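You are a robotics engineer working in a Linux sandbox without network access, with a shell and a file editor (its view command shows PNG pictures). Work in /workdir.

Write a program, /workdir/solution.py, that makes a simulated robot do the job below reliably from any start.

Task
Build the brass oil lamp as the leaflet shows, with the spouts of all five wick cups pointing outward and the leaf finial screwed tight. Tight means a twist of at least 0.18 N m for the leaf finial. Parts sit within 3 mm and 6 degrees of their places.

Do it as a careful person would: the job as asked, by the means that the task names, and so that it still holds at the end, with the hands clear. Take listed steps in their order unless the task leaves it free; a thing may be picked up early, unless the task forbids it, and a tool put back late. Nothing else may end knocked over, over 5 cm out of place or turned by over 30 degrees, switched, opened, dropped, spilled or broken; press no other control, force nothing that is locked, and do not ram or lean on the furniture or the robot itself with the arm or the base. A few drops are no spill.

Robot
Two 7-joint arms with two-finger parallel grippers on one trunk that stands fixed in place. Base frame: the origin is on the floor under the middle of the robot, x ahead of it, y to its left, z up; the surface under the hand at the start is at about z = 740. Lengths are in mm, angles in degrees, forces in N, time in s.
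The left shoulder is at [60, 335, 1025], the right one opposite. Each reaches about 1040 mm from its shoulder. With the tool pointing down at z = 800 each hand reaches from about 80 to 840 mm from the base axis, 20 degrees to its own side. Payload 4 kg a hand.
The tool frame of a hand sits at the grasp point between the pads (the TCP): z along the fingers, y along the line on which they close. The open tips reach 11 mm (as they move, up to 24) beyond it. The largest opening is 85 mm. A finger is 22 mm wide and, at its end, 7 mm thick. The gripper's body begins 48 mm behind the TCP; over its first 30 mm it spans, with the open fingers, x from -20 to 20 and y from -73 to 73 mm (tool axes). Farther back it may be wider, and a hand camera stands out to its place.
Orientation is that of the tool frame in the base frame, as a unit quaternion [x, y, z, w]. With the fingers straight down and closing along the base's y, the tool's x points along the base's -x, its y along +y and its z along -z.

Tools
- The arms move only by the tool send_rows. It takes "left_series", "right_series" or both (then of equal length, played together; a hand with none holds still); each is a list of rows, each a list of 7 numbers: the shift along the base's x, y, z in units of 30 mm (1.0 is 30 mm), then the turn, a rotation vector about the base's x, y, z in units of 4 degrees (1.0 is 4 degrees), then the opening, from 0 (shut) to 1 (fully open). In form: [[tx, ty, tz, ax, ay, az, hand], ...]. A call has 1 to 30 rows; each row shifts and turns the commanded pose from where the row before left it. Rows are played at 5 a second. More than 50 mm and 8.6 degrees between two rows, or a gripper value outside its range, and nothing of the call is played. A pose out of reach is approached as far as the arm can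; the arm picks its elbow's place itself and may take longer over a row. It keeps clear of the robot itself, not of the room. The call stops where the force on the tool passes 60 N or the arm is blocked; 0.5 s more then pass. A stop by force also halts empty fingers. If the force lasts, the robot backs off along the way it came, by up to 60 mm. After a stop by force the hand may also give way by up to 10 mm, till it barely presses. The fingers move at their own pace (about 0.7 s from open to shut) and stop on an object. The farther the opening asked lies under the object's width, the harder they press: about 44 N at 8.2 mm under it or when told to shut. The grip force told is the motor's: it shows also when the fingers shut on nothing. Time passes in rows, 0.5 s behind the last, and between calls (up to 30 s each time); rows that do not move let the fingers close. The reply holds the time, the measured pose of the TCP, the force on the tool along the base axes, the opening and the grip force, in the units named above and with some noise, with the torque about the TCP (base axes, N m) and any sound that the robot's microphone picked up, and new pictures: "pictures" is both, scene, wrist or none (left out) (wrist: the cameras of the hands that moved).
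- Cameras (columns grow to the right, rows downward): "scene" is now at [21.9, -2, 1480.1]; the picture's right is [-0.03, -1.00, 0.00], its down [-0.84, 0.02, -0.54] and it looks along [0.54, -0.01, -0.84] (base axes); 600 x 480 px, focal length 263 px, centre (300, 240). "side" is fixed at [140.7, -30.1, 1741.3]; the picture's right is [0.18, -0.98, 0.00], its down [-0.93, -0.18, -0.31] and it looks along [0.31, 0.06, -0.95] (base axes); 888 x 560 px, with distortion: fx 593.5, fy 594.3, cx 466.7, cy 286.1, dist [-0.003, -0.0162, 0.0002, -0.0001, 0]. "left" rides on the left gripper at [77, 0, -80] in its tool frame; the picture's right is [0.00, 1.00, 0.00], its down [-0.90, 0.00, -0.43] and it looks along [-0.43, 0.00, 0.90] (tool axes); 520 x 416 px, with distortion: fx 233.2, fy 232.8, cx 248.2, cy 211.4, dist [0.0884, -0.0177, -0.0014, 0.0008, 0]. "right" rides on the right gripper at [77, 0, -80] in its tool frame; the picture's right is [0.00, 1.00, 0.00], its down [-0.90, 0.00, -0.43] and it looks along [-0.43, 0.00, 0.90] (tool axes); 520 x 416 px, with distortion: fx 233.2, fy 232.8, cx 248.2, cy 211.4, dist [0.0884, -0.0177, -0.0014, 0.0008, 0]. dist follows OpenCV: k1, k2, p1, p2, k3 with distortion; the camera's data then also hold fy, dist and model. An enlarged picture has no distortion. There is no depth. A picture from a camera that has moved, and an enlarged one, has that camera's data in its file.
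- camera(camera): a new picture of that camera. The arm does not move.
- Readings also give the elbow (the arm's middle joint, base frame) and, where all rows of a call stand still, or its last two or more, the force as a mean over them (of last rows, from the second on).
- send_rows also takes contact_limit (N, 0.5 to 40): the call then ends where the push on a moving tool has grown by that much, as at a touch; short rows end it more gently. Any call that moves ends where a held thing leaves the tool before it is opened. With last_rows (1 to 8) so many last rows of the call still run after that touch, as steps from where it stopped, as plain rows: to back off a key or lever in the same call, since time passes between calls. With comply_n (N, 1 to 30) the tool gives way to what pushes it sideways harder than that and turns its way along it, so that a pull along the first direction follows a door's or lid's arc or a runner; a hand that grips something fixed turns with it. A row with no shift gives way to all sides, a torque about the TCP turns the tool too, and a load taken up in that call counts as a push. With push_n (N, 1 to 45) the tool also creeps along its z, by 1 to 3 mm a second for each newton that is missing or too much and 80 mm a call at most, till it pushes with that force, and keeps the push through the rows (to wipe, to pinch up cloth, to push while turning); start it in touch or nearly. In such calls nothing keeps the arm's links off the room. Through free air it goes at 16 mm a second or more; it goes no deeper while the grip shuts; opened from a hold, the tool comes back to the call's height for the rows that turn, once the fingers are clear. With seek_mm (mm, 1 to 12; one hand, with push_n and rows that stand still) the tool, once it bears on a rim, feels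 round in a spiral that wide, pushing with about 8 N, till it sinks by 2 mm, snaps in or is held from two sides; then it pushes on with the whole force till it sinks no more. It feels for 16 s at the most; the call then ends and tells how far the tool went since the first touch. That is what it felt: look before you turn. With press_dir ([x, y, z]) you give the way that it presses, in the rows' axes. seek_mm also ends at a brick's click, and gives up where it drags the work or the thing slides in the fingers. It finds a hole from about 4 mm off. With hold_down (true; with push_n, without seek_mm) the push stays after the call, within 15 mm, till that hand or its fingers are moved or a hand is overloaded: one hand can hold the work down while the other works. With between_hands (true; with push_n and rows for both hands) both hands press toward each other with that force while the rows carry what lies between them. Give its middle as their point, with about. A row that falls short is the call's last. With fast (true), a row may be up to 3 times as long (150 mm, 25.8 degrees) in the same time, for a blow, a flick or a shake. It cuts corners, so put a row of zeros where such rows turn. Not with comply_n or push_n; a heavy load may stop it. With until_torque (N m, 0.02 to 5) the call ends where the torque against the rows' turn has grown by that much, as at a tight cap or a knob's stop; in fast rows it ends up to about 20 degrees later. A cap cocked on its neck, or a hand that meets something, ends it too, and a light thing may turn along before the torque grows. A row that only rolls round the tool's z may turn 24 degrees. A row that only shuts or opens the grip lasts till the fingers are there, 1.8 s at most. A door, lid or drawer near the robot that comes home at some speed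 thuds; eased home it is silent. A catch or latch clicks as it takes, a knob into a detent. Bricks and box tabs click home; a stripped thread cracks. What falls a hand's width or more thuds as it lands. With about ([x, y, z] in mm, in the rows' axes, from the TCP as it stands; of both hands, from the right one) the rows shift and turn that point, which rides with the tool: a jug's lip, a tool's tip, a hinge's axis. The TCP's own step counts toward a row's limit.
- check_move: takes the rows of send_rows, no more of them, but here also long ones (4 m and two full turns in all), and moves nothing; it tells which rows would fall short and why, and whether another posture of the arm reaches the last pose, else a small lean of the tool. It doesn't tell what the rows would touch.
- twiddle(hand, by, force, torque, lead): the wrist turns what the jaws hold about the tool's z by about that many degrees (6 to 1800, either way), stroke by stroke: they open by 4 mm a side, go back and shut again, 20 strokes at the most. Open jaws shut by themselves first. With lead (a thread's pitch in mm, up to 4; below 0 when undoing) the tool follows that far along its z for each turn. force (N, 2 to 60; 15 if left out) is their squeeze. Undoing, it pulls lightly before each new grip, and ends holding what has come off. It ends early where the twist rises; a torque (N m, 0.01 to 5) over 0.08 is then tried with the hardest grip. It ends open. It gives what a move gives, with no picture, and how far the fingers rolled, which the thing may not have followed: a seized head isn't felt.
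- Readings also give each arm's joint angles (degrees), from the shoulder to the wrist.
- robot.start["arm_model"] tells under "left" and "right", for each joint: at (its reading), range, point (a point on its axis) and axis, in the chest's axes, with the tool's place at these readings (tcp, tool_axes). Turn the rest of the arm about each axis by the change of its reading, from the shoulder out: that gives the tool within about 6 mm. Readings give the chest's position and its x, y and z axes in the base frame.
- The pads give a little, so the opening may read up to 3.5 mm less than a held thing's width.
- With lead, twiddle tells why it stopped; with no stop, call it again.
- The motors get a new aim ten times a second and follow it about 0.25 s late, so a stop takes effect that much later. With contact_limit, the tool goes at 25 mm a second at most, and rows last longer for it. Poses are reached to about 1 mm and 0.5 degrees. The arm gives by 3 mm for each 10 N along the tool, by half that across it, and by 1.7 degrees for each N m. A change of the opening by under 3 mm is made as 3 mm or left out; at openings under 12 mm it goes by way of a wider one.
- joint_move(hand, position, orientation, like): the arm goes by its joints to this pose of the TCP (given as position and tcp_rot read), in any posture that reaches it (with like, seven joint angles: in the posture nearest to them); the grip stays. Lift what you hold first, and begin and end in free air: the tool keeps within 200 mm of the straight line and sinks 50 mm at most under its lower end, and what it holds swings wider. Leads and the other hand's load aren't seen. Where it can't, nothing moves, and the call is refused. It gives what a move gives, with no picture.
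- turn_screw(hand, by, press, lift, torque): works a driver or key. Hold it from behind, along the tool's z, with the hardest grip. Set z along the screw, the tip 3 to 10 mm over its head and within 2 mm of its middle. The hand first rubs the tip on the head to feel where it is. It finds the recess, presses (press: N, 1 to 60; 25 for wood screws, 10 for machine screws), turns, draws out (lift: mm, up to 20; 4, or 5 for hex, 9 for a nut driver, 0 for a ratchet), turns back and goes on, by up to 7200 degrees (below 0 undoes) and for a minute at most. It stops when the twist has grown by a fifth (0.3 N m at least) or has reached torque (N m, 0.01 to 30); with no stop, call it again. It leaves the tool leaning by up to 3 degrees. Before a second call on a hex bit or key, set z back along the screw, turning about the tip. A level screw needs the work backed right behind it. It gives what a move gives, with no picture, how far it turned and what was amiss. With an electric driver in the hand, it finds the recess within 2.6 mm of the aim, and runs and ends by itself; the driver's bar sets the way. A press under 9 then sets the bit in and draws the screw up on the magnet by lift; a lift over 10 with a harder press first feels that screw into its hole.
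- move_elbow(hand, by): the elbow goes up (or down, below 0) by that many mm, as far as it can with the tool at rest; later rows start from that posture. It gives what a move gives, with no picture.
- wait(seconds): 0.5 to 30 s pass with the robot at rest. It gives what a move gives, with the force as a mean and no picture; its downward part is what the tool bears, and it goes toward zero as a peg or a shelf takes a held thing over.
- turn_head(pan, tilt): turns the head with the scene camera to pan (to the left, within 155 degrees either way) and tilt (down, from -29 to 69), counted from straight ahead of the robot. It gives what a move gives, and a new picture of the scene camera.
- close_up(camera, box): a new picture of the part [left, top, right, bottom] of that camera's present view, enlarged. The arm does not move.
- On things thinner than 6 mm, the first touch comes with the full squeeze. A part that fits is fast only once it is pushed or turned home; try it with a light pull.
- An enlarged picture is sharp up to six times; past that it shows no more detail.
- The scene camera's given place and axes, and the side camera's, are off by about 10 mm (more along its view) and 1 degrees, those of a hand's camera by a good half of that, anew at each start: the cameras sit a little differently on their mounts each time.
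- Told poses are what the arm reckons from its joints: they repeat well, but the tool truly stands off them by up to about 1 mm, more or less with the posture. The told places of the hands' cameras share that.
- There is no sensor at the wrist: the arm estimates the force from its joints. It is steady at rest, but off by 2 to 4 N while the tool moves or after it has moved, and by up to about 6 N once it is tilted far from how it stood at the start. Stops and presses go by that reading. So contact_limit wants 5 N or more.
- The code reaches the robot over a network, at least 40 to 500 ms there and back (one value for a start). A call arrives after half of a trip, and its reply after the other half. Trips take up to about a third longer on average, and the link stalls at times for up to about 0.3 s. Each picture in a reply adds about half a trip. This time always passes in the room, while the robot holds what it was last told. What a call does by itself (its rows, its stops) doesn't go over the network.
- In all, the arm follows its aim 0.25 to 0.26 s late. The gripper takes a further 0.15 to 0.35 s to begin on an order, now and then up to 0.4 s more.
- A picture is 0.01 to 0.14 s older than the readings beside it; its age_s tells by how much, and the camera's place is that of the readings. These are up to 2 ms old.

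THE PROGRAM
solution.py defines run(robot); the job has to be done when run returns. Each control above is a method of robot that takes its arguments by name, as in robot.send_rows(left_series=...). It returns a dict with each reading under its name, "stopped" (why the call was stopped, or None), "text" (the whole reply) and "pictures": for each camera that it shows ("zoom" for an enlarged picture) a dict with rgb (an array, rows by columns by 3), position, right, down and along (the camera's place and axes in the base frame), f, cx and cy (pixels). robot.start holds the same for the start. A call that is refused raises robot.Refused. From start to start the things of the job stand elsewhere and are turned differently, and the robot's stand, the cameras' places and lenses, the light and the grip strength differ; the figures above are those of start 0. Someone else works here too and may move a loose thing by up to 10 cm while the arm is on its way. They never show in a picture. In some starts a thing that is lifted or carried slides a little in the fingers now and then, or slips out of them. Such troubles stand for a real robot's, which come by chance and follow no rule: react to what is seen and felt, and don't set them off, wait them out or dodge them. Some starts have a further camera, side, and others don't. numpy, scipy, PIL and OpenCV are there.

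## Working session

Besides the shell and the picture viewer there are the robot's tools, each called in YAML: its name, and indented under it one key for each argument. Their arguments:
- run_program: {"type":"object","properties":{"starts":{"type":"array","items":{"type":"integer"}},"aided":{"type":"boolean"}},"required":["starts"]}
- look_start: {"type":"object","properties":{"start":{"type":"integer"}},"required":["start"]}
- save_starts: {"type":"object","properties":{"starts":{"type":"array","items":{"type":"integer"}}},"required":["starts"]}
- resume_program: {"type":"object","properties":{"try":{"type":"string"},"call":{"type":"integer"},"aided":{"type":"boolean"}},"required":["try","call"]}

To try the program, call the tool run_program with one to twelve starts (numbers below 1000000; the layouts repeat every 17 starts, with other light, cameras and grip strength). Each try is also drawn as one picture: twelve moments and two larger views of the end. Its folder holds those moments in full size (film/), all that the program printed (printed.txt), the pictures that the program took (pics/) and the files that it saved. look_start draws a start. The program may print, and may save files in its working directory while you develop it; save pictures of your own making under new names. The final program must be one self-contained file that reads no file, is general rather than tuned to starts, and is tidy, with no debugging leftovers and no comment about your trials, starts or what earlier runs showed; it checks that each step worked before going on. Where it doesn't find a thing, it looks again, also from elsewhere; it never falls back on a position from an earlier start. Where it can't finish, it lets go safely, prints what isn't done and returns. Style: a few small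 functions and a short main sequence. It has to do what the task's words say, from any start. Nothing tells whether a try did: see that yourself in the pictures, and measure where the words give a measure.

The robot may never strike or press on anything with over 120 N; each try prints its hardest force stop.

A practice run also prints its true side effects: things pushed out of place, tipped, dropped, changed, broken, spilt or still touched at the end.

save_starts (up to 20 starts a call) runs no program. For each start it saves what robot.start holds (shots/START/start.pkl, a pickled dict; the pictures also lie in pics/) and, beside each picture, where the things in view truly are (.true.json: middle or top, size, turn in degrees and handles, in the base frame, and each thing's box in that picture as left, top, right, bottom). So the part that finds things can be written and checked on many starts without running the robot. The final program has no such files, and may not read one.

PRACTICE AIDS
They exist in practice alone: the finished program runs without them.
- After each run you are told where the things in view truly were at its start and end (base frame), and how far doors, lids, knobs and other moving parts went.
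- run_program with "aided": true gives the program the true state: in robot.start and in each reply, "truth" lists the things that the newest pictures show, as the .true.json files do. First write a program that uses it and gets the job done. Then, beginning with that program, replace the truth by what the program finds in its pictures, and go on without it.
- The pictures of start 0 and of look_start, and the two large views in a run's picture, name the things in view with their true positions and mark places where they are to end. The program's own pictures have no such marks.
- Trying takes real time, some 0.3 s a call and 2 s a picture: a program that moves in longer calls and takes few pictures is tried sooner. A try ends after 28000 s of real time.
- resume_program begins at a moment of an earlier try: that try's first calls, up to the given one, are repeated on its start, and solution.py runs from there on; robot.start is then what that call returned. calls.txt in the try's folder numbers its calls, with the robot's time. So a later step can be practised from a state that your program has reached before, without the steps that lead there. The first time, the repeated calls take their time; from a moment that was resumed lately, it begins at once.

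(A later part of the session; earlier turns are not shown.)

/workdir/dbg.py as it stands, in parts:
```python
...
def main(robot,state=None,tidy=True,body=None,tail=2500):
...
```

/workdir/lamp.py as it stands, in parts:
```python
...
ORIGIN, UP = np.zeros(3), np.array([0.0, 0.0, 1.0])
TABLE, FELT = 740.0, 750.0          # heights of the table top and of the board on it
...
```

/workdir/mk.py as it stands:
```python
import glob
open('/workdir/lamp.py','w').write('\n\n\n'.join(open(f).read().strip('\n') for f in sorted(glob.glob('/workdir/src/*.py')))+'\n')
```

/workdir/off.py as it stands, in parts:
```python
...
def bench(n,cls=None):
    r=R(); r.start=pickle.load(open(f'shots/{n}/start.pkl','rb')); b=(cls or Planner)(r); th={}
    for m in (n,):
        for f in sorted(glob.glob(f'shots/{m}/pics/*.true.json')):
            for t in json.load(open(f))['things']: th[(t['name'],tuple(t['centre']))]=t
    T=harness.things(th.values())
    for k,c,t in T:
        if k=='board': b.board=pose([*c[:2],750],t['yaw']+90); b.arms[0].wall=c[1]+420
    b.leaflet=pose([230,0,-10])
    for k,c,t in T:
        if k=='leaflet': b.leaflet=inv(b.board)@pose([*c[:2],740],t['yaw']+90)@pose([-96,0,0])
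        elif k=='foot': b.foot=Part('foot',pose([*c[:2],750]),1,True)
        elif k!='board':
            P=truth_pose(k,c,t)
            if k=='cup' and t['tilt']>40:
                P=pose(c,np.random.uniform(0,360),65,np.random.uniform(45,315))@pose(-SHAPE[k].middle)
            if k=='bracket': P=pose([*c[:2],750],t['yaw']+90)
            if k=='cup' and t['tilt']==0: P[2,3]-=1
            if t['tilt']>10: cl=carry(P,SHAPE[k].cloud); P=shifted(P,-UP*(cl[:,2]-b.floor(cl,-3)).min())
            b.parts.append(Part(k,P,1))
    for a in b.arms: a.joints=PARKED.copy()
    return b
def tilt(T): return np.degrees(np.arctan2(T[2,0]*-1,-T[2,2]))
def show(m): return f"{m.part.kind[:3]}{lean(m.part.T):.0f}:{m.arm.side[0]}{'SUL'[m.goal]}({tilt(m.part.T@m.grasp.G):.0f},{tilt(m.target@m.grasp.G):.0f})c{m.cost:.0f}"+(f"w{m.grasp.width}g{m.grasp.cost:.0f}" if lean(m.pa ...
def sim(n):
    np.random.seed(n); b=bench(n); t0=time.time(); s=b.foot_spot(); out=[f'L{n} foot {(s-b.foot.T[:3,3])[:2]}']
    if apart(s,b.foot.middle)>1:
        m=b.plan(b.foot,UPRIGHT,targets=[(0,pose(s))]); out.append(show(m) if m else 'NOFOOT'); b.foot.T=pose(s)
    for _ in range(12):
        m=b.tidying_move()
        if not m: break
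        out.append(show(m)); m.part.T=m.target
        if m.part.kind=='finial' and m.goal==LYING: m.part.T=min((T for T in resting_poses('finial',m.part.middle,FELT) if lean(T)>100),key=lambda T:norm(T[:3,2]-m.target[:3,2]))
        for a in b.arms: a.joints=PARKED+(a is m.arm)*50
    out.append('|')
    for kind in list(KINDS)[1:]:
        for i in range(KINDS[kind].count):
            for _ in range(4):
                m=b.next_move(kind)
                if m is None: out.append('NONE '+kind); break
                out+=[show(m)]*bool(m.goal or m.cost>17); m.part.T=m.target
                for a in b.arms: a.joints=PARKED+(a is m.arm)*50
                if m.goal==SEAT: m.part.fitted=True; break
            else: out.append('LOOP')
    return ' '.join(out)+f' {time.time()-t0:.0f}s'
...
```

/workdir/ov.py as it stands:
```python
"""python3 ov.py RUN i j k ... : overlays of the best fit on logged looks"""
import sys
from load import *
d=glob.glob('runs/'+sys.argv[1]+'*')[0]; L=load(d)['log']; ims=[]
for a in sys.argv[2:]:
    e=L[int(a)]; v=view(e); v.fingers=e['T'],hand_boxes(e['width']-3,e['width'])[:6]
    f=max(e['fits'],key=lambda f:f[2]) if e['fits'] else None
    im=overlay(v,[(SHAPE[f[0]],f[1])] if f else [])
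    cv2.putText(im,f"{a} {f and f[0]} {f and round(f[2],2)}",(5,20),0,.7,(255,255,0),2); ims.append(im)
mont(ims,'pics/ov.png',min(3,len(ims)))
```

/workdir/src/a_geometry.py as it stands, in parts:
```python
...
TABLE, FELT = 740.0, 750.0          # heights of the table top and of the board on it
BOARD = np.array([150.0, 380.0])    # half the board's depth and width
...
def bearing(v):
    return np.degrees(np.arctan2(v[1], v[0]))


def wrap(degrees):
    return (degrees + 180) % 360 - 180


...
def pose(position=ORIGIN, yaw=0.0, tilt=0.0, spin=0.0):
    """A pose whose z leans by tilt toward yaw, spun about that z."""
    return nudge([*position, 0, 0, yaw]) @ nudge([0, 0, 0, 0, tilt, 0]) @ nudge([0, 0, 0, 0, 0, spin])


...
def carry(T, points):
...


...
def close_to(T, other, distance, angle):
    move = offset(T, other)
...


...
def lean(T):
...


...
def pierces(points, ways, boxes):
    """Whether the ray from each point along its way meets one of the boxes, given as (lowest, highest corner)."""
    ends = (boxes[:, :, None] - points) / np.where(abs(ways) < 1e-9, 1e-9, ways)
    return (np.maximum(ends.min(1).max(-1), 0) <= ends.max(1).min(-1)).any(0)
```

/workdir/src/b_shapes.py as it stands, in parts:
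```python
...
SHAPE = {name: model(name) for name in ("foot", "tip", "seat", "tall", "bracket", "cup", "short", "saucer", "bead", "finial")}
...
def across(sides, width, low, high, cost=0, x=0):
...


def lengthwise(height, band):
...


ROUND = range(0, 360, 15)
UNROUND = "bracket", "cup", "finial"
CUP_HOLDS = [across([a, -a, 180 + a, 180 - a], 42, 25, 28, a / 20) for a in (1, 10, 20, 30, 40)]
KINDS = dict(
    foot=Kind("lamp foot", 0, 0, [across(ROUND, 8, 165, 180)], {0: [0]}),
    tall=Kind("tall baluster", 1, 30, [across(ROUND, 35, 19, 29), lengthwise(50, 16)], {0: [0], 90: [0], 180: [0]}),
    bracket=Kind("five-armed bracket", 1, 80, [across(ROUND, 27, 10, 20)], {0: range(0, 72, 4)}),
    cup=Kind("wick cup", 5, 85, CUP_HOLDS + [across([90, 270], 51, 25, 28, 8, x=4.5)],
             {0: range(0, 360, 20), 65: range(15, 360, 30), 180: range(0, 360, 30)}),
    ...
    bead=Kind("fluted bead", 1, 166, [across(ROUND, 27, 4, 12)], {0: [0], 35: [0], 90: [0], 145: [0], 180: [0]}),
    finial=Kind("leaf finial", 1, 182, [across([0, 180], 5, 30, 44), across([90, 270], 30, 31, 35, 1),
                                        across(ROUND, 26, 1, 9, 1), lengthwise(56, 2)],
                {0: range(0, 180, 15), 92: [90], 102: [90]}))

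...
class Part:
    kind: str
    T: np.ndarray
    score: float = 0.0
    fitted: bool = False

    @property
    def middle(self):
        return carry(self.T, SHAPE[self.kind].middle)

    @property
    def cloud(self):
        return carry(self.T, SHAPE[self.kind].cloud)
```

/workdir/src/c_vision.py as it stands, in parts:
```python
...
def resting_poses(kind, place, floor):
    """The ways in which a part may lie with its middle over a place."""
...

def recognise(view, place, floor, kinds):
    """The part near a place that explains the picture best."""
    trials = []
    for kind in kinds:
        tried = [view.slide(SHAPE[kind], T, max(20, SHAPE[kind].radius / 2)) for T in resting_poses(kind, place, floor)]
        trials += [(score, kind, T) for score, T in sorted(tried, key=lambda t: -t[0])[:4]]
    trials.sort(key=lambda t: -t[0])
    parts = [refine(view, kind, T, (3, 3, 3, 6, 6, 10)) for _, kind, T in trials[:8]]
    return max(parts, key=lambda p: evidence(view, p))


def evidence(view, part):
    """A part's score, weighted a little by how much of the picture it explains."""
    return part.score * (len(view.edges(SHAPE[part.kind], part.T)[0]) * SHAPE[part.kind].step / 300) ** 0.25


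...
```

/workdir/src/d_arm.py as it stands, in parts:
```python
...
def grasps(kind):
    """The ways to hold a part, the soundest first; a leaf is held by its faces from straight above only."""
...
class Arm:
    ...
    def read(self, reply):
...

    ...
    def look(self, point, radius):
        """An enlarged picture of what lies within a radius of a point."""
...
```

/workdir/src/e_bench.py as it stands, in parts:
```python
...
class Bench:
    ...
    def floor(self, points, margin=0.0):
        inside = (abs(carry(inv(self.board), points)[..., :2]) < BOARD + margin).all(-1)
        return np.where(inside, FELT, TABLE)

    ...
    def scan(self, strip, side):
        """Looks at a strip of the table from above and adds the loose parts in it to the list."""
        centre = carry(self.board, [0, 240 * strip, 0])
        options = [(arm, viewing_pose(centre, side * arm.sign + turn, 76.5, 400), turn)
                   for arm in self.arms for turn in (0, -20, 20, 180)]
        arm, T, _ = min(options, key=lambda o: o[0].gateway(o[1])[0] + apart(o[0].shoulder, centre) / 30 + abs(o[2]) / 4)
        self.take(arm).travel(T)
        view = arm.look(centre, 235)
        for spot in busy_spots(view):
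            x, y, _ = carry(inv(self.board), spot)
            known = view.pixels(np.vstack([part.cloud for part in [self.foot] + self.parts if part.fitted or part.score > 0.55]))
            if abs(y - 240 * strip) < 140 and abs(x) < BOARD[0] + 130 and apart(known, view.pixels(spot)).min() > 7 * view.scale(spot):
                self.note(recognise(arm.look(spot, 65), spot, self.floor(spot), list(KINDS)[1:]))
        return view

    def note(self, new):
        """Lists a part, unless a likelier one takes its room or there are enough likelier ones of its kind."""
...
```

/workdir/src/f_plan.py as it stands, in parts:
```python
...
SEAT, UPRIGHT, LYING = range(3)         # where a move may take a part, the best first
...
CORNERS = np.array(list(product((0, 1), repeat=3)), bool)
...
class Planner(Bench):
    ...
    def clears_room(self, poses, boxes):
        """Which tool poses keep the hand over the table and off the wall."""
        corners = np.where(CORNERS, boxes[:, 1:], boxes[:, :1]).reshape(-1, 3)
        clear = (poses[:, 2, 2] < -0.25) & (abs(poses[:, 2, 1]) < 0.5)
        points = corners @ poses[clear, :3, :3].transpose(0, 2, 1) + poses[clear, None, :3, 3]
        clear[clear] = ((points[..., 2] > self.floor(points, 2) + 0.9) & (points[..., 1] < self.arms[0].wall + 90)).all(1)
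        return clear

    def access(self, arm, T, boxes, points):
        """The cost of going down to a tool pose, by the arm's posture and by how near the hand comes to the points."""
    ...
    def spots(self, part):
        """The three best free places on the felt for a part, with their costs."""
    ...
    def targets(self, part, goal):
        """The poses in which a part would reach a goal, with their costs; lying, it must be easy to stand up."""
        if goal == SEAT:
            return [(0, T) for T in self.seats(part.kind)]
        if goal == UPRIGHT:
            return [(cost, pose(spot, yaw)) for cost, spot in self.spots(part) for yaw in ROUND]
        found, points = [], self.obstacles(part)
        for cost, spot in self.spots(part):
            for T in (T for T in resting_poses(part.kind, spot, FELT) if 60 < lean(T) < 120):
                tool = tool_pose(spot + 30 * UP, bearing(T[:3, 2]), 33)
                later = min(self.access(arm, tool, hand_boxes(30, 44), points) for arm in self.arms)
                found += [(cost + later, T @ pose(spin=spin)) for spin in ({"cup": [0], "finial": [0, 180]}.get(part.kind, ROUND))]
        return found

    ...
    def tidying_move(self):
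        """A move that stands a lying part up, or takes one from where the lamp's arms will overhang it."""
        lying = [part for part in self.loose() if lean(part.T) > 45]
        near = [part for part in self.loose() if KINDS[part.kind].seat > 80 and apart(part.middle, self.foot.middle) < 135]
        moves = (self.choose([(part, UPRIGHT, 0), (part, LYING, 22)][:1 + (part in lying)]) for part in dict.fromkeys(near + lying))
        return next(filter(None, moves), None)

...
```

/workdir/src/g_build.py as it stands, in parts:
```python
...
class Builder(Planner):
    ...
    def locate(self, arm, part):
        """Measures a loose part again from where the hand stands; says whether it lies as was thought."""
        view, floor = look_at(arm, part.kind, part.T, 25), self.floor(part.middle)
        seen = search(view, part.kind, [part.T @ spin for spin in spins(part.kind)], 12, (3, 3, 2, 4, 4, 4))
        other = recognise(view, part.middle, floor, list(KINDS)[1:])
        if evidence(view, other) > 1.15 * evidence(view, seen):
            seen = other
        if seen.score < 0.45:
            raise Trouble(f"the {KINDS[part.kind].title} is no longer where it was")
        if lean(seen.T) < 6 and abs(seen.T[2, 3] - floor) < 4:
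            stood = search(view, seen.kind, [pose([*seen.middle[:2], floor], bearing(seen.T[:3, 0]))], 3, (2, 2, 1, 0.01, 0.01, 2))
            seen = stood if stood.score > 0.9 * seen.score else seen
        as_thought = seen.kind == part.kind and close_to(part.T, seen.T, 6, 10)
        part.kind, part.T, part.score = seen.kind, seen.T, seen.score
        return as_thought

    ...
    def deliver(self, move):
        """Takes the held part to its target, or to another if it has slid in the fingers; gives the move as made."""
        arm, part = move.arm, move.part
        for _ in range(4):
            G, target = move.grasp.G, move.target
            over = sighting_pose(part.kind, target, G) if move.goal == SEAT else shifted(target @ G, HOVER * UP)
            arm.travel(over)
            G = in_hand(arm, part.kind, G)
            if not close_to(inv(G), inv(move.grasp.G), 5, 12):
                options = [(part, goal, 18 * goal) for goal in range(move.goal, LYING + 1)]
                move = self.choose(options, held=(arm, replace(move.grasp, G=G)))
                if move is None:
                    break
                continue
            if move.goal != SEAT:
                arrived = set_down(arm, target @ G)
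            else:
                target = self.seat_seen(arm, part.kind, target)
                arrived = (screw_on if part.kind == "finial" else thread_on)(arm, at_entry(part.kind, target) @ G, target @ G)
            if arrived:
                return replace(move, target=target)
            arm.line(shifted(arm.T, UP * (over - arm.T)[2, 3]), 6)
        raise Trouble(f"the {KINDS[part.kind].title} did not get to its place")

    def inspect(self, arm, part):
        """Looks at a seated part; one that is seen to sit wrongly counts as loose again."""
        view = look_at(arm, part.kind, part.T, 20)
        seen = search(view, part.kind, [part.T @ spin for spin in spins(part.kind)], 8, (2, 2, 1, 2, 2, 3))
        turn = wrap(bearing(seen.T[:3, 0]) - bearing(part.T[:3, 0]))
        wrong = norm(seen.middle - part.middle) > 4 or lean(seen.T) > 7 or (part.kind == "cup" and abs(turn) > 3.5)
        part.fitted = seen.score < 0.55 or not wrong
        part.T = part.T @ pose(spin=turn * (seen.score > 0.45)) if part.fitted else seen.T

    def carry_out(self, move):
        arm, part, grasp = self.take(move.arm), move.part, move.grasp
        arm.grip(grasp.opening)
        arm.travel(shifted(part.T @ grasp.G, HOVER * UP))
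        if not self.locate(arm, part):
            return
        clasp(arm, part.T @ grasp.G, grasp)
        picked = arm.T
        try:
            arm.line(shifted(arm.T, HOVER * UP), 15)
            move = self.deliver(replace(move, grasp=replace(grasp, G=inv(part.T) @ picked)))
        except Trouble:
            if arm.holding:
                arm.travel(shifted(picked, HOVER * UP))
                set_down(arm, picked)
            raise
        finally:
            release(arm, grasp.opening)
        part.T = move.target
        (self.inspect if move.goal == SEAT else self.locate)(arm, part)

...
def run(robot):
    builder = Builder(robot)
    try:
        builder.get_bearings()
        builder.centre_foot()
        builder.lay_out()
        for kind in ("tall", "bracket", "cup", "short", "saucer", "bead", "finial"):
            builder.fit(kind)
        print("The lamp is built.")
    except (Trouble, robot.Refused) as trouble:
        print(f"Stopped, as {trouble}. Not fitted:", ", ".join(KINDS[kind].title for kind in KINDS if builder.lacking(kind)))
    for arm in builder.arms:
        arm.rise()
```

View /workdir/pics/ov.png

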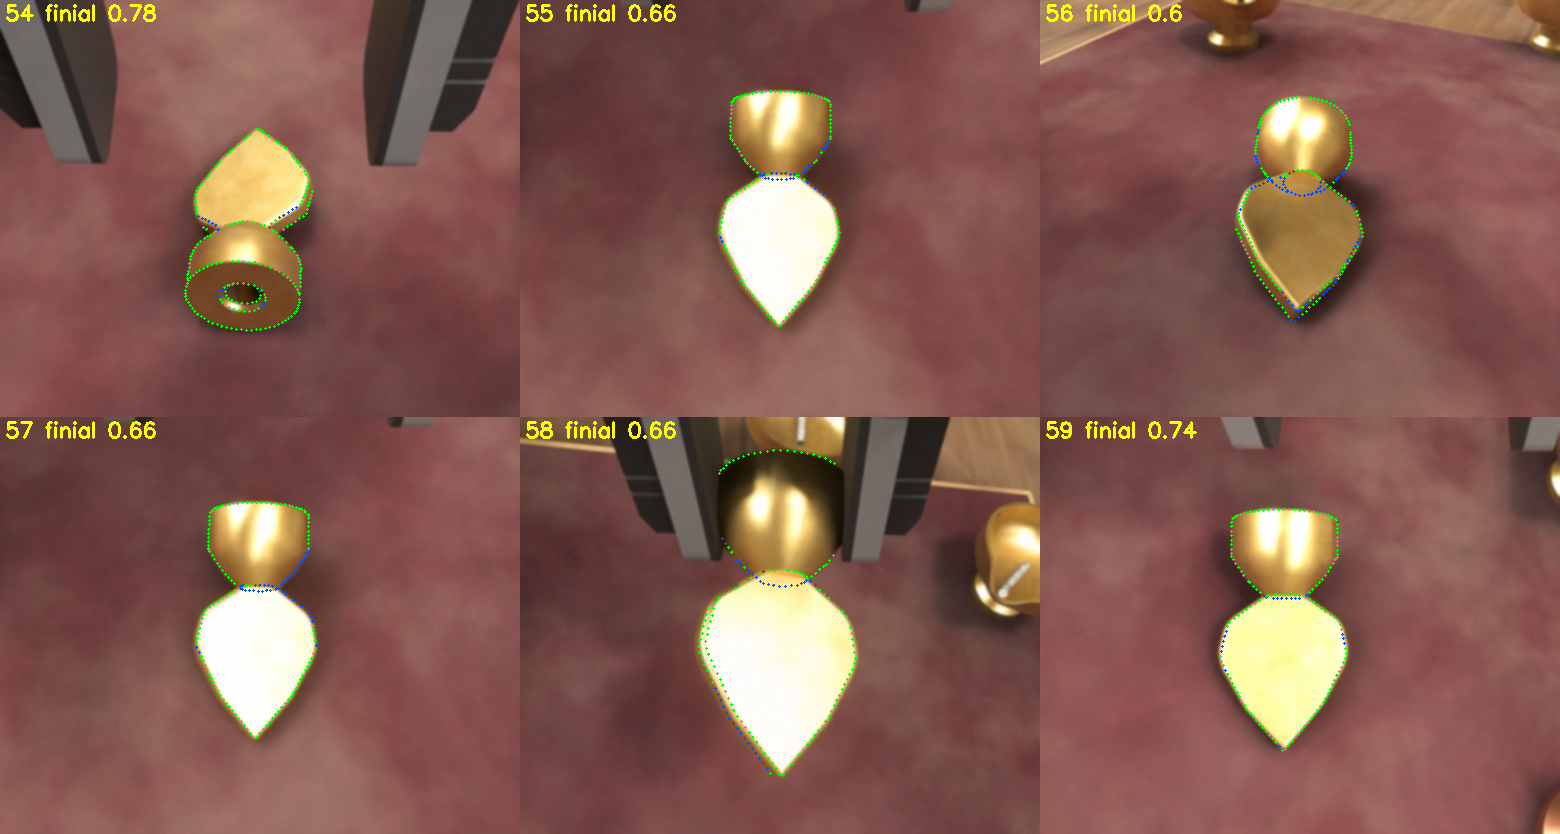

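```bash
cd /workdir
python3 - <<'E'
s=open('src/b_shapes.py').read()
s=s.replace('''[across([0, 180], 5, 30, 44), across([90, 270], 30, 31, 35, 1),
                                        across(ROUND, 26, 1, 9, 1), lengthwise(56, 2)],
                {0: range(0, 180, 15), 92: [90], 102: [90]}))''','''[across([0, 180], 5, 30, 44), across(ROUND, 26, 1, 9), lengthwise(56, 2)],
                {0: range(0, 180, 15), 92: [90], 102: [76, 104]}))''')
s=s.replace('''    fitted: bool = False
''','''    fitted: bool = False
    laid: bool = False      # it has been laid on its side in order to be stood up
''')
s+='''
    @property
    def spin_matters(self):
        return self.kind in UNROUND and (self.kind != "finial" or lean(self.T) < 45)

    def deviation(self, T):
        """How another pose differs from this one: by the shift of its middle, the lean of its axis, and its spin."""
        relative = inv(self.T) @ T
        return norm(carry(T, SHAPE[self.kind].middle) - self.middle), lean(relative), bearing(relative[:3, 0])
'''
open('src/b_shapes.py','w').write(s)
s=open('src/c_vision.py').read()
s=s.replace('''def evidence(''','''def levelled(part):
    """A leaning part whose spin is of no account, spun so that it can be grasped with the fingers level."""
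    if part.spin_matters or lean(part.T) < 5:
        return part
    return replace(part, T=pose(part.T[:3, 3], bearing(part.T[:3, 2]), lean(part.T), 90))


def evidence(''')
open('src/c_vision.py','w').write(s)
s=open('src/e_bench.py').read()
s=s.replace("self.note(recognise(arm.look(spot, 65), spot, self.floor(spot), list(KINDS)[1:]))","self.note(levelled(recognise(arm.look(spot, 65), spot, self.floor(spot))))")
open('src/e_bench.py','w').write(s)
s=open('src/c_vision.py').read()
s=s.replace('def recognise(view, place, floor, kinds):','def recognise(view, place, floor):').replace('    for kind in kinds:\n','    for kind in ORDER:\n')
open('src/c_vision.py','w').write(s)
s=open('src/b_shapes.py').read()
s=s.replace('UNROUND = ','ORDER = "tall", "bracket", "cup", "short", "saucer", "bead", "finial"\nUNROUND = ')
open('src/b_shapes.py','w').write(s)
s=open('src/f_plan.py').read()
s=s.replace("return [(cost, pose(spot, yaw)) for cost, spot in self.spots(part) for yaw in ROUND]","return [(cost + lift, pose(spot + lift * UP, yaw)) for cost, spot in self.spots(part) for lift in (0, 3, 6) for yaw in ROUND]")
s=s.replace("(part, LYING, 22)]","(part, LYING, 22 + 40 * part.laid)]")
open('src/f_plan.py','w').write(s)
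s=open('src/g_build.py').read()
s=s.replace('for kind in ("tall", "bracket", "cup", "short", "saucer", "bead", "finial"):','for kind in ORDER:').replace('for kind in KINDS if builder','for kind in ORDER if builder')
s=s.replace("recognise(view, part.middle, floor, list(KINDS)[1:])","recognise(view, part.middle, floor)")
s=s.replace('''        as_thought = seen.kind == part.kind and close_to(part.T, seen.T, 6, 10)
        part.kind, part.T, part.score = seen.kind, seen.T, seen.score
''','''        shift, tilt, spin = part.deviation(seen.T)
        as_thought = seen.kind == part.kind and shift < 6 and tilt < 8 and (abs(spin) < 10 or not seen.spin_matters)
        part.T = seen.T @ pose(spin=-spin) if as_thought and not seen.spin_matters else levelled(seen).T
        part.kind, part.score = seen.kind, seen.score
''')
s=s.replace('''            if not close_to(inv(G), inv(move.grasp.G), 5, 12):
''','''            shift, tilt, spin = Part(part.kind, inv(move.grasp.G)).deviation(inv(G))
            if shift > 5 or tilt > 8:
''')
s=s.replace('''            if move.goal != SEAT:
                arrived''','''            target = target @ pose(spin=spin)
            if move.goal != SEAT:
                arrived''')
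s=s.replace('''        turn = wrap(bearing(seen.T[:3, 0]) - bearing(part.T[:3, 0]))
        wrong = norm(seen.middle - part.middle) > 4 or lean(seen.T) > 7 or (part.kind == "cup" and abs(turn) > 3.5)
        part.fitted = seen.score < 0.55 or not wrong
        part.T = part.T @ pose(spin=turn * (seen.score > 0.45)) if part.fitted else seen.T
''','''        shift, tilt, spin = part.deviation(seen.T)
        part.fitted = seen.score < 0.55 or (shift < 4 and tilt < 7 and (abs(spin) < 3.5 or part.kind != "cup"))
        part.T = part.T @ pose(spin=spin * (seen.score > 0.45)) if part.fitted else seen.T
''')
s=s.replace("        part.T = move.target\n","        part.T, part.laid = move.target, move.goal == LYING\n")
open('src/g_build.py','w').write(s)
s=open('off.py').read()
s=s.replace("b.parts.append(Part(k,P,1))","b.parts.append(levelled(Part(k,P,1)))")
s=s.replace("if m.part.kind=='finial' and m.goal==LYING: m.part.T=min((T for T in resting_poses('finial',m.part.middle,FELT) if lean(T)>100),key=lambda T:norm(T[:3,2]-m.target[:3,2]))","m.part.laid=m.goal==LYING\n        if m.part.kind=='finial' and m.goal==LYING: m.part.T=min((T for T in resting_poses('finial',m.part.middle,FELT) if lean(T)>100),key=lambda T:norm(T[:3,2]-m.target[:3,2]))\n        m.part.T=levelled(m.part).T")
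s=s.replace("""g{m.grasp.cost:.0f}" if""","""g{m.grasp.cost:.0f}+{m.target[2,3]-750:.0f}" if""")
open('off.py','w').write(s)
E
python3 mk.py; cat > t3.py <<'E'
from off import *
import cProfile,pstats
[grasps(k) for k in KINDS]
cProfile.run("print(sim(12)); print(sim(9))",'prof'); pstats.Stats('prof').sort_stats('cumtime').print_stats(14)
E
python3 t3.py | cut -c1-250 | grep -v '^$'
```

```text
L12 foot [0. 0.] sho0:lU(-0,-0)c5 fin103:lL(1,-10)c9w26g0+13 fin102:rU(34,-68)c28w26g2+6 | 37s
L9 foot [ 70. -90.] foo0:lU(-0,-0)c3 bea0:lU(-0,-0)c4 sho92:lL(-10,-10)c12w27g0+15 sho92:lU(35,-57)c13w27g0+0 tal90:rU(33,-57)c16w35g0+0 fin102:rU(34,-68)c39w26g2+6 | cup0:rU(24,24)c8 47s
Wed Dec 30 14:21:55 2026    prof
         37040062 function calls (37038841 primitive calls) in 84.383 seconds
   Ordered by: cumulative time
   List reduced from 316 to 14 due to restriction <14>
   ncalls  tottime  percall  cumtime  percall filename:lineno(function)
        1    0.000    0.000   84.383   84.383 {built-in method builtins.exec}
        1    0.000    0.000   84.383   84.383 <string>:1(<module>)
        2    0.003    0.001   84.383   42.191 /workdir/off.py:30(sim)
       36    1.351    0.038   84.107    2.336 /workdir/lamp.py:954(plan)
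       31    0.007    0.000   82.489    2.661 /workdir/lamp.py:985(choose)
    27278    1.226    0.000   63.343    0.002 /workdir/lamp.py:904(access)
    66204    0.375    0.000   60.954    0.001 /workdir/lamp.py:962(access)
       23    0.000    0.000   57.579    2.503 /workdir/lamp.py:1004(next_move)
    70071    9.933    0.000   41.198    0.001 /workdir/lamp.py:91(pierces)
  1688157   34.015    0.000   34.015    0.000 {method 'reduce' of 'numpy.ufunc' objects}
       10    0.000    0.000   24.925    2.492 /workdir/lamp.py:997(tidying_move)
    13/11    0.000    0.000   24.920    2.265 {built-in method builtins.next}
       18    0.000    0.000   24.920    1.384 /workdir/lamp.py:1001(<genexpr>)
   457734    6.985    0.000   18.335    0.000 /workdir/lamp.py:896(clears_room)
```

```bash
cd /workdir; python3 - <<'E'
s=open('src/a_geometry.py').read()
a=s.index('    ends = (boxes')
s=s[:a]+'''    ways = np.where(abs(ways) < 1e-9, 1e-9, ways).reshape(-1, 3).T[:, None]
    low, high = np.float32((boxes.transpose(1, 2, 0)[..., None] - np.ascontiguousarray(points.T)[:, None]) / ways, order="C")
    return (np.maximum(np.minimum(low, high).max(0), 0) <= np.maximum(low, high).min(0)).any(0)
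'''
s=s.replace('low, high = np.float32((boxes.transpose(1, 2, 0)[..., None] - np.ascontiguousarray(points.T)[:, None]) / ways, order="C")','low, high = (boxes.transpose(1, 2, 0).copy()[..., None] - points.T.copy()[:, None]) / ways')
open('src/a_geometry.py','w').write(s)
s=open('src/f_plan.py').read()
s=s.replace('''        corners = np.where(CORNERS, boxes[:, 1:], boxes[:, :1]).reshape(-1, 3)
        clear = (poses[:, 2, 2] < -0.25) & (abs(poses[:, 2, 1]) < 0.5)
        points = corners @ poses[clear, :3, :3].transpose(0, 2, 1) + poses[clear, None, :3, 3]
        clear[clear] = ((points[..., 2] > self.floor(points, 2) + 0.9) & (points[..., 1] < self.arms[0].wall + 90)).all(1)
''','''        clear = (poses[:, 2, 2] < -0.25) & (abs(poses[:, 2, 1]) < 0.5)
        if clear.any():
            corners = np.where(CORNERS, boxes[:, 1:], boxes[:, :1]).reshape(-1, 3)
            points = corners @ poses[clear, :3, :3].transpose(0, 2, 1) + poses[clear, None, :3, 3]
            clear[clear] = ((points[..., 2] > self.floor(points, 2) + 0.9) & (points[..., 1] < self.arms[0].wall + 90)).all(1)
''')
open('src/f_plan.py','w').write(s)
s=open('src/e_bench.py').read()
s=s.replace('''        inside = (abs(carry(inv(self.board), points)[..., :2]) < BOARD + margin).all(-1)
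        return np.where(inside, FELT, TABLE)''','''        x, y, _ = abs(carry(inv(self.board), points)).T
        return np.where((x < BOARD[0] + margin) & (y < BOARD[1] + margin), FELT, TABLE).T''')
open('src/e_bench.py','w').write(s)
E
python3 mk.py; python3 t3.py | cut -c1-250 | grep -v '^$' | head -16
cat > solution.py <<'E'
import sys; sys.path.insert(0,'/workdir')
from dbg import *
def run(robot): main(robot,'013_start12/state59.pkl',tail=2000)
E
```

```text
L12 foot [0. 0.] sho0:lU(-0,-0)c5 fin103:lL(1,-10)c9w26g0+13 fin102:rU(34,-68)c28w26g2+6 | 16s
L9 foot [ 70. -90.] foo0:lU(-0,-0)c3 bea0:lU(-0,-0)c4 sho92:lL(-10,-10)c12w27g0+15 sho92:lU(35,-57)c13w27g0+0 tal90:rU(33,-57)c16w35g0+0 fin102:rU(34,-68)c39w26g2+6 | cup0:rU(24,24)c8 22s
Wed Dec 30 14:22:55 2026    prof
         25353604 function calls (25352383 primitive calls) in 37.837 seconds
   Ordered by: cumulative time
   List reduced from 316 to 14 due to restriction <14>
   ncalls  tottime  percall  cumtime  percall filename:lineno(function)
        1    0.000    0.000   37.837   37.837 {built-in method builtins.exec}
        1    0.000    0.000   37.837   37.837 <string>:1(<module>)
        2    0.003    0.001   37.837   18.918 /workdir/off.py:30(sim)
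       36    1.318    0.037   37.528    1.042 /workdir/lamp.py:956(plan)
       31    0.008    0.000   36.696    1.184 /workdir/lamp.py:987(choose)
    27278    1.245    0.000   27.671    0.001 /workdir/lamp.py:906(access)
    66204    0.363    0.000   26.796    0.000 /workdir/lamp.py:964(access)
       23    0.000    0.000   25.360    1.103 /workdir/lamp.py:1006(next_move)
    27393    0.239    0.000   17.732    0.001 /workdir/lamp.py:581(gateway)
```

resume_program:
  try: "013_start12"
  call: 59
  aided: true

```text
start 12: the program ran to its end; ended at 1155 s after 420 calls; force stops 0; side effects: none; picture: runs/017_start12/film.png
truly, at the start (base frame, mm): oil lamp foot middle [487.0, 53.0, 847.0], turned 99.0 degrees; tall baluster middle [328.0, 154.0, 775.0], turned -11.0 degrees; five-armed bracket middle [523.0, 237.0, 760.0], turned 111.0 degrees; short baluster middle [587.0, 104.0, 770.0], turned -14.0 degrees; copper drip saucer middle [582.0, -90.0, 763.0], turned 174.0 degrees; fluted bead middle [503.0, 377.0, 758.0], turned -95.0 degrees; spouted wick cup middle [291.0, -81.0, 755.0], turned -73.0 degrees; spouted wick cup middle [354.0, -258.0, 765.0], turned 134.0 degrees; spouted wick cup middle [429.0, -316.0, 765.0], turned -5.0 degrees; spouted wick cup middle [554.0, -233.0, 765.0], turned -138.0 degrees; spouted wick cup middle [348.0, 350.0, 765.0], turned 139.0 degrees; leaf finial middle [423.0, -56.0, 759.0], turned -32.0 degrees; red felt board middle [451.0, 69.0, 745.0], turned -87.0 degrees; leaflet middle [816.0, 69.0, 873.0], turned -97.0 degrees
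truly, at the end (base frame, mm): oil lamp foot middle [487.0, 53.0, 847.0], turned 99.0 degrees; tall baluster middle [487.0, 53.0, 805.0], turned -8.0 degrees; five-armed bracket middle [493.0, 53.0, 840.0], turned 97.0 degrees; short baluster middle [487.0, 53.0, 870.0], turned 157.0 degrees; copper drip saucer middle [487.0, 53.0, 903.0], turned 53.0 degrees; fluted bead middle [487.0, 53.0, 924.0], turned -93.0 degrees; spouted wick cup middle [581.0, 44.0, 764.0], turned 175.0 degrees; spouted wick cup middle [515.0, -8.0, 850.0], turned 24.0 degrees; spouted wick cup middle [438.0, 7.0, 850.0], turned -47.0 degrees; spouted wick cup middle [429.0, 86.0, 850.0], turned -119.0 degrees; spouted wick cup middle [501.0, 119.0, 850.0], turned 165.0 degrees; leaf finial middle [646.0, 43.0, 749.0], turned 40.0 degrees; red felt board middle [451.0, 69.0, 745.0], turned -87.0 degrees; leaflet middle [816.0, 69.0, 873.0], turned -97.0 degrees
354. -258. 1009.] t1 cup/0:0.74 cup/1:0.74 cup/0:0.74 MISS cup [ 429. -315.  765.] t0 MISS cup [ 430. -315.  831.] t0 MISS cup [ 429. -315. 1009.] t0 cup/0:0.80 cup/0:0.80 cup/0:0.80 tall/0:0.82 BAD tall/0:bracket/00.62 BAD bracket/0:tall/00.82 bracket/0:0.62 short/92:0.67 saucer/0:0.84 bead/0:0.83 cup/0:0.80 cup/0:0.74 cup/0:0.80 cup/0:0.78 cup/0:0.78 finial/0:0.52 []
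#332 t931 short/92 rS(-35,57) c12 w27g0
 loc[76] True short 0.71 l92.5 err[-0.2  0.2  1.1] t92 y91.0
 hand[77] w24.7 0.82 d[-0.6  0.2  1.   0.1 -0.5 -0.2] l0.8 err[-0.6 -0.1 -0.2] t1 y157.0
 tip[78] 0.84 d[ 1.3 -0.7 -0.2]
 seated True 0.3 F[-1.7 -3.4  5. ]
 insp[79] True 0.81 d[ 0.3 -0.3  0.4] l0.4 
#353 t1006 saucer/0 rS(0,-0) c5 w24g0
 loc[80] True saucer 0.88 l0.0 err[-1.1  0.4  0.8] t0 y174.0
 hand[81] w23.6 0.87 d[ 0.  -0.1 -0.1 -0.3  0.2  0. ] l0.1 err[-0.1  0.6 -0. ] t0 y54.0
 tip[82] 0.63 d[0.8 0.6 0.1]
 seated True 0.7 F[-0.8 -2.4  5.1]
 insp[83] True 0.78 d[0.6 0.1 0.4] l0.3 
#379 t1068 bead/0 lS(-0,-0) c12 w27g1
 loc[84] True bead 0.80 l0.0 err[-0.1  1.3  0.3] t0 y-95.0
 hand[85] w27.0 0.82 d[-0.3 -0.9  0.1  0.5 -0.4  0. ] l0.5 err[-0.  1. -0.] t0 y-96.0
 tip[86] 0.69 d[1.7 0.9 0.2]
 seated True 0.1 F[-1.3  0.6  4.3]
 insp[87] True 0.79 d[ 0.1 -0.2 -0.2] l0.3 
#403 t1119 finial/0 lS(-0,-0) c1 w5g0
 loc[88] True finial 0.53 l0.0 err[ 0.5 -0.   0.2] t0 y-128.0
 hand[89] w4.9 0.60 d[-0.  -0.3  0.2  0.7 -1.7 -0.3] l1.9 err[-0.4  0.3  0. ] t0 y180.0
 tip[90] 0.64 d[ 1.1 -0.   0.2]
~~~~~~~~~~~~^^^^^^
  File "/workdir/lamp.py", line 1189, in attempt
    self.carry_out(move)
    ~~~~~~~~~~~~~~^^^^^^
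  File "/workdir/lamp.py", line 1175, in carry_out
    move = self.deliver(replace(move, grasp=replace(grasp, G=inv(part.T) @ picked)))
  File "/workdir/lamp.py", line 1151, in deliver
    arrived = (screw_on if part.kind == "finial" else thread_on)(arm, at_entry(part.kind, target) @ G, target @ G)
  File "/workdir/lamp.py", line 1100, in screw_on
    raise SystemExit
SystemExit

end t 1154.8 real 1016
```

```bash
cd /workdir; cut -c1-200 runs/017_start12/full.txt | head -75
```

```text
#2 t157 short/1 lU(-1,-0) c6 w27g0
 loc[0] True short 0.75 l0.0 err[0.2 1.2 0.7] t0 y-14.0
 hand[1] w25.8 0.76 d[-0.6 -1.4  0.8 -0.  -0.2 -0. ] l0.3 err[0.1 1.4 0.8] t0 y-15.0
 down True -0.4 F[ 0.5 -0.8  1.5]
 loc[2] True short 0.76 l0.0 err[0.2 1.5 0.4] t0 y-15.0
#23 t204 finial/103 lL(1,-10) c9 w26g0
 loc[3] True finial 0.67 l101.8 err[ 1.5  2.  -1.7] t102 y-32.0
 hand[4] w25.5 0.71 d[ 0.9  0.6 -2.2  0.6 -2.6 -0.9] l94.6 err[ 1.2  1.5 -1.4] t93 y0.0
 down True -0.0 F[-0.3  1.1  2. ]
 loc[5] False finial 0.75 l101.8 err[0.6 0.8 0.3] t102 y-1.0
#44 t252 finial/102 rU(39,-63) c28 w26g5
 loc[6] True finial 0.67 l100.7 err[-0.1 -0.   0.9] t102 y-1.0
 hand[7] w23.9 0.53 d[  1.9  -0.   -1.7  18.9   3.4 -10.6] l3.5 err[ 0.4 -1.   3. ] t1 y-128.0
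 down True 1.2 F[-1.7 -4.4  7.4]
 loc[8] True finial 0.48 l0.0 err[ 0.4 -0.4  0.1] t0 y-128.0
#68 t312 tall/0 rS(33,33) c8 w35g0
 loc[9] True tall 0.82 l0.0 err[-0.3 -0.1  0.3] t0 y-11.0
 hand[10] w32.3 0.79 d[-0.4 -0.5 -0.3  0.  -0.3 -0. ] l0.2 err[ 0.1 -0.5  0.8] t0 y-8.0
 tip[11] 0.69 d[ 0.6 -0.9 -0.1]
 seated True 0.3 F[-1.6 -2.1  4.1]
 insp[12] True 0.70 d[-0.2  0.3  0.5] l0.2 
#94 t377 bracket/0 lS(33,33) c12 w27g1
 loc[13] True bracket 0.62 l0.0 err[-5.3 -1.9  0.4] t0 y111.0
 hand[14] w24.7 0.62 d[ 0.4  0.1 -0.2  4.1  0.4  6. ] l0.5 err[-5.3 -0.6  1. ] t1 y98.0
 tip[15] 0.69 d[ 0.7 -0.7  0.3]
 seated True 0.9 F[-1.3  1.7 -0.5]
 insp[16] True 0.67 d[ 0.1 -0.4  0.3] l0.1 
#121 t437 cup/1 lS(1,-0) c3 w42g0
 loc[17] True cup 0.80 l0.0 err[ 5.   1.6 -0.2] t0 y-73.0
 hand[18] w41.4 0.74 d[-0.3 -1.2  0.7  0.2 -0.5 -0. ] l0.5 err[-5.3  0.2 -1.3] t0 y97.0
 seat[19] 0.77 d[-0.5  0.1 -0.3]
 seated True -1.7 F[ 0.1 -1.3  2.5]
 insp[20] True 0.85 d[-0.8 -0.9  0.2] l0.5 yaw0.7
#144 t486 cup/2 rS(2,-0) c3 w42g0
 loc[21] True cup 0.78 l0.0 err[ 2.4 -2.7  0. ] t0 y-138.0
 hand[22] w41.4 0.80 d[-0.8  0.1  0.2 -0.1 -0.5 -0.1] l0.7 err[ 4.2 -2.5 -1.1] t0 y-119.0
 seat[23] 0.79 d[-0.7  1.  -0. ]
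 seated True -0.6 F[ 1.  -1.8  2.9]
 insp[24] True 0.85 d[0.8 0.1 0.5] l0.5 yaw-0.3
#168 t537 cup/0 lS(-12,-12) c5 w42g0
 loc[25] True cup 0.78 l0.0 err[-3.4 -3.4 -0.1] t0 y139.0
 hand[26] w41.4 0.77 d[ 0.5 -0.3  0.4 -0.1 -0.2 -0.3] l0.3 err[-0.3 -5.  -0.7] t0 y169.0
 seat[27] 0.51 d[ 1.4  0.4 -0.6]
 seated True -1.5 F[ 0.3 -0.9  2.6]
 insp[28] True 0.79 d[0.4 0.5 0.3] l1.4 yaw-2.4
#190 t590 cup/0 rS(12,12) c5 w42g0
 loc[29] True cup 0.74 l0.0 err[-3.7 -2.   0.2] t0 y134.0
 hand[30] w41.0 0.79 d[-0.6  0.2  0.9  0.6 -0.3  0.2] l0.6 err[-2.3  4.8 -0.2] t1 y25.0
 seat[31] 0.74 d[-1.7 -0.3 -0.2]
 seated True -0.2 F[ 0.4 -2.5  4. ]
 insp[32] True 0.82 d[0.4 0.3 0.6] l0.5 yaw0.1
#212 t640 cup/0 rS(-0,-0) c3 w42g2
 loc[33] True cup 0.80 l0.0 err[0.6 6.  0.3] t0 y-5.0
 hand[34] w41.4 0.68 d[-0.2 -0.1  0.1  0.2 -0.4 -0.2] l0.6 err[ 3.6  3.7 -0.1] t0 y-47.0
 seat[35] 0.73 d[-1.3  0.5  0.1]
 seated True -0.0 F[-1.4 -2.9  6.1]
 insp[36] True 0.80 d[-0.   0.6  0.8] l0.4 yaw-0.4
#235 t686 short/0 rS(33,33) c7 w27g0
 loc[37] True short 0.78 l0.0 err[-0.9  1.2  0.4] t0 y-15.0
 hand[38] w27.0 0.79 d[-0.5  0.1 -0.1  0.1 -0.3 -0.1] l0.4 err[-1.   0.4  0.4] t0 y45.0
 tip[39] 0.41 d[11.7  7.4  0.5]
  stop z-aim 82.8 step5 F[-2.  -1.4 -2. ] stopped in row 4 (right hand): the force
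 seated False 87.8 F[-2.  -1.4 -2. ]
 hand[40] w25.1 0.37 d[  8.    0.2 -12.7  -0.1  24.4   0.1] l24.2 err[-5.2 -0.2  0.6] t44 y75.0
 hand[41] w25.1 0.84 d[-1.7 -0.3 -3.9  0.2 19.4 -0.6] l19.6 err[ 0.1 -1.2 -0. ] t20 y161.0
 hand[42] w25.1 0.75 d[ 0.9 -0.2 -0.5  0.1  0.  -0.5] l92.1 err[-0.2  0.1  1.6] t92 y91.0
 down True 1.0 F[0.2 0.1 7.3]
 loc[43] True short 0.73 l92.0 err[-0.3  0.6  1. ] t92 y90.0
#273 t782 short/92 rS(35,-57) c10 w27g0
 loc[44] True short 0.75 l92.1 err[1.  0.8 0.3] t92 y90.0
 hand[45] w24.7 0.85 d[ 0.5  0.4  0.3 -0.4  0.3 -0.6] l1.0 err[-0.7 -0.   0.5] t1 y157.0
 down True -0.1 F[-0.7 -1.7  7.3]
Looking again, as the lamp is not where it was.
 lamp[48] 0.56 [486.1  53.3] err[-0.9  0.3  0. ] t0 y99.0
survey 931.2 MISS cup [291. -81. 755.] t0 MISS cup [291. -81. 820.] t0 MISS cup [ 291.  -81. 1011.] t0 cup/0:0.80 cup/0:0.80 cup/1:0.80 MISS cup [ 554. -233.  765.] t0 MISS cup [ 554. -233.  831.] t0 
```

```bash
cd /workdir
python3 ov.py 017 39 47 78 7 8 89
```

```text
(no output)
```

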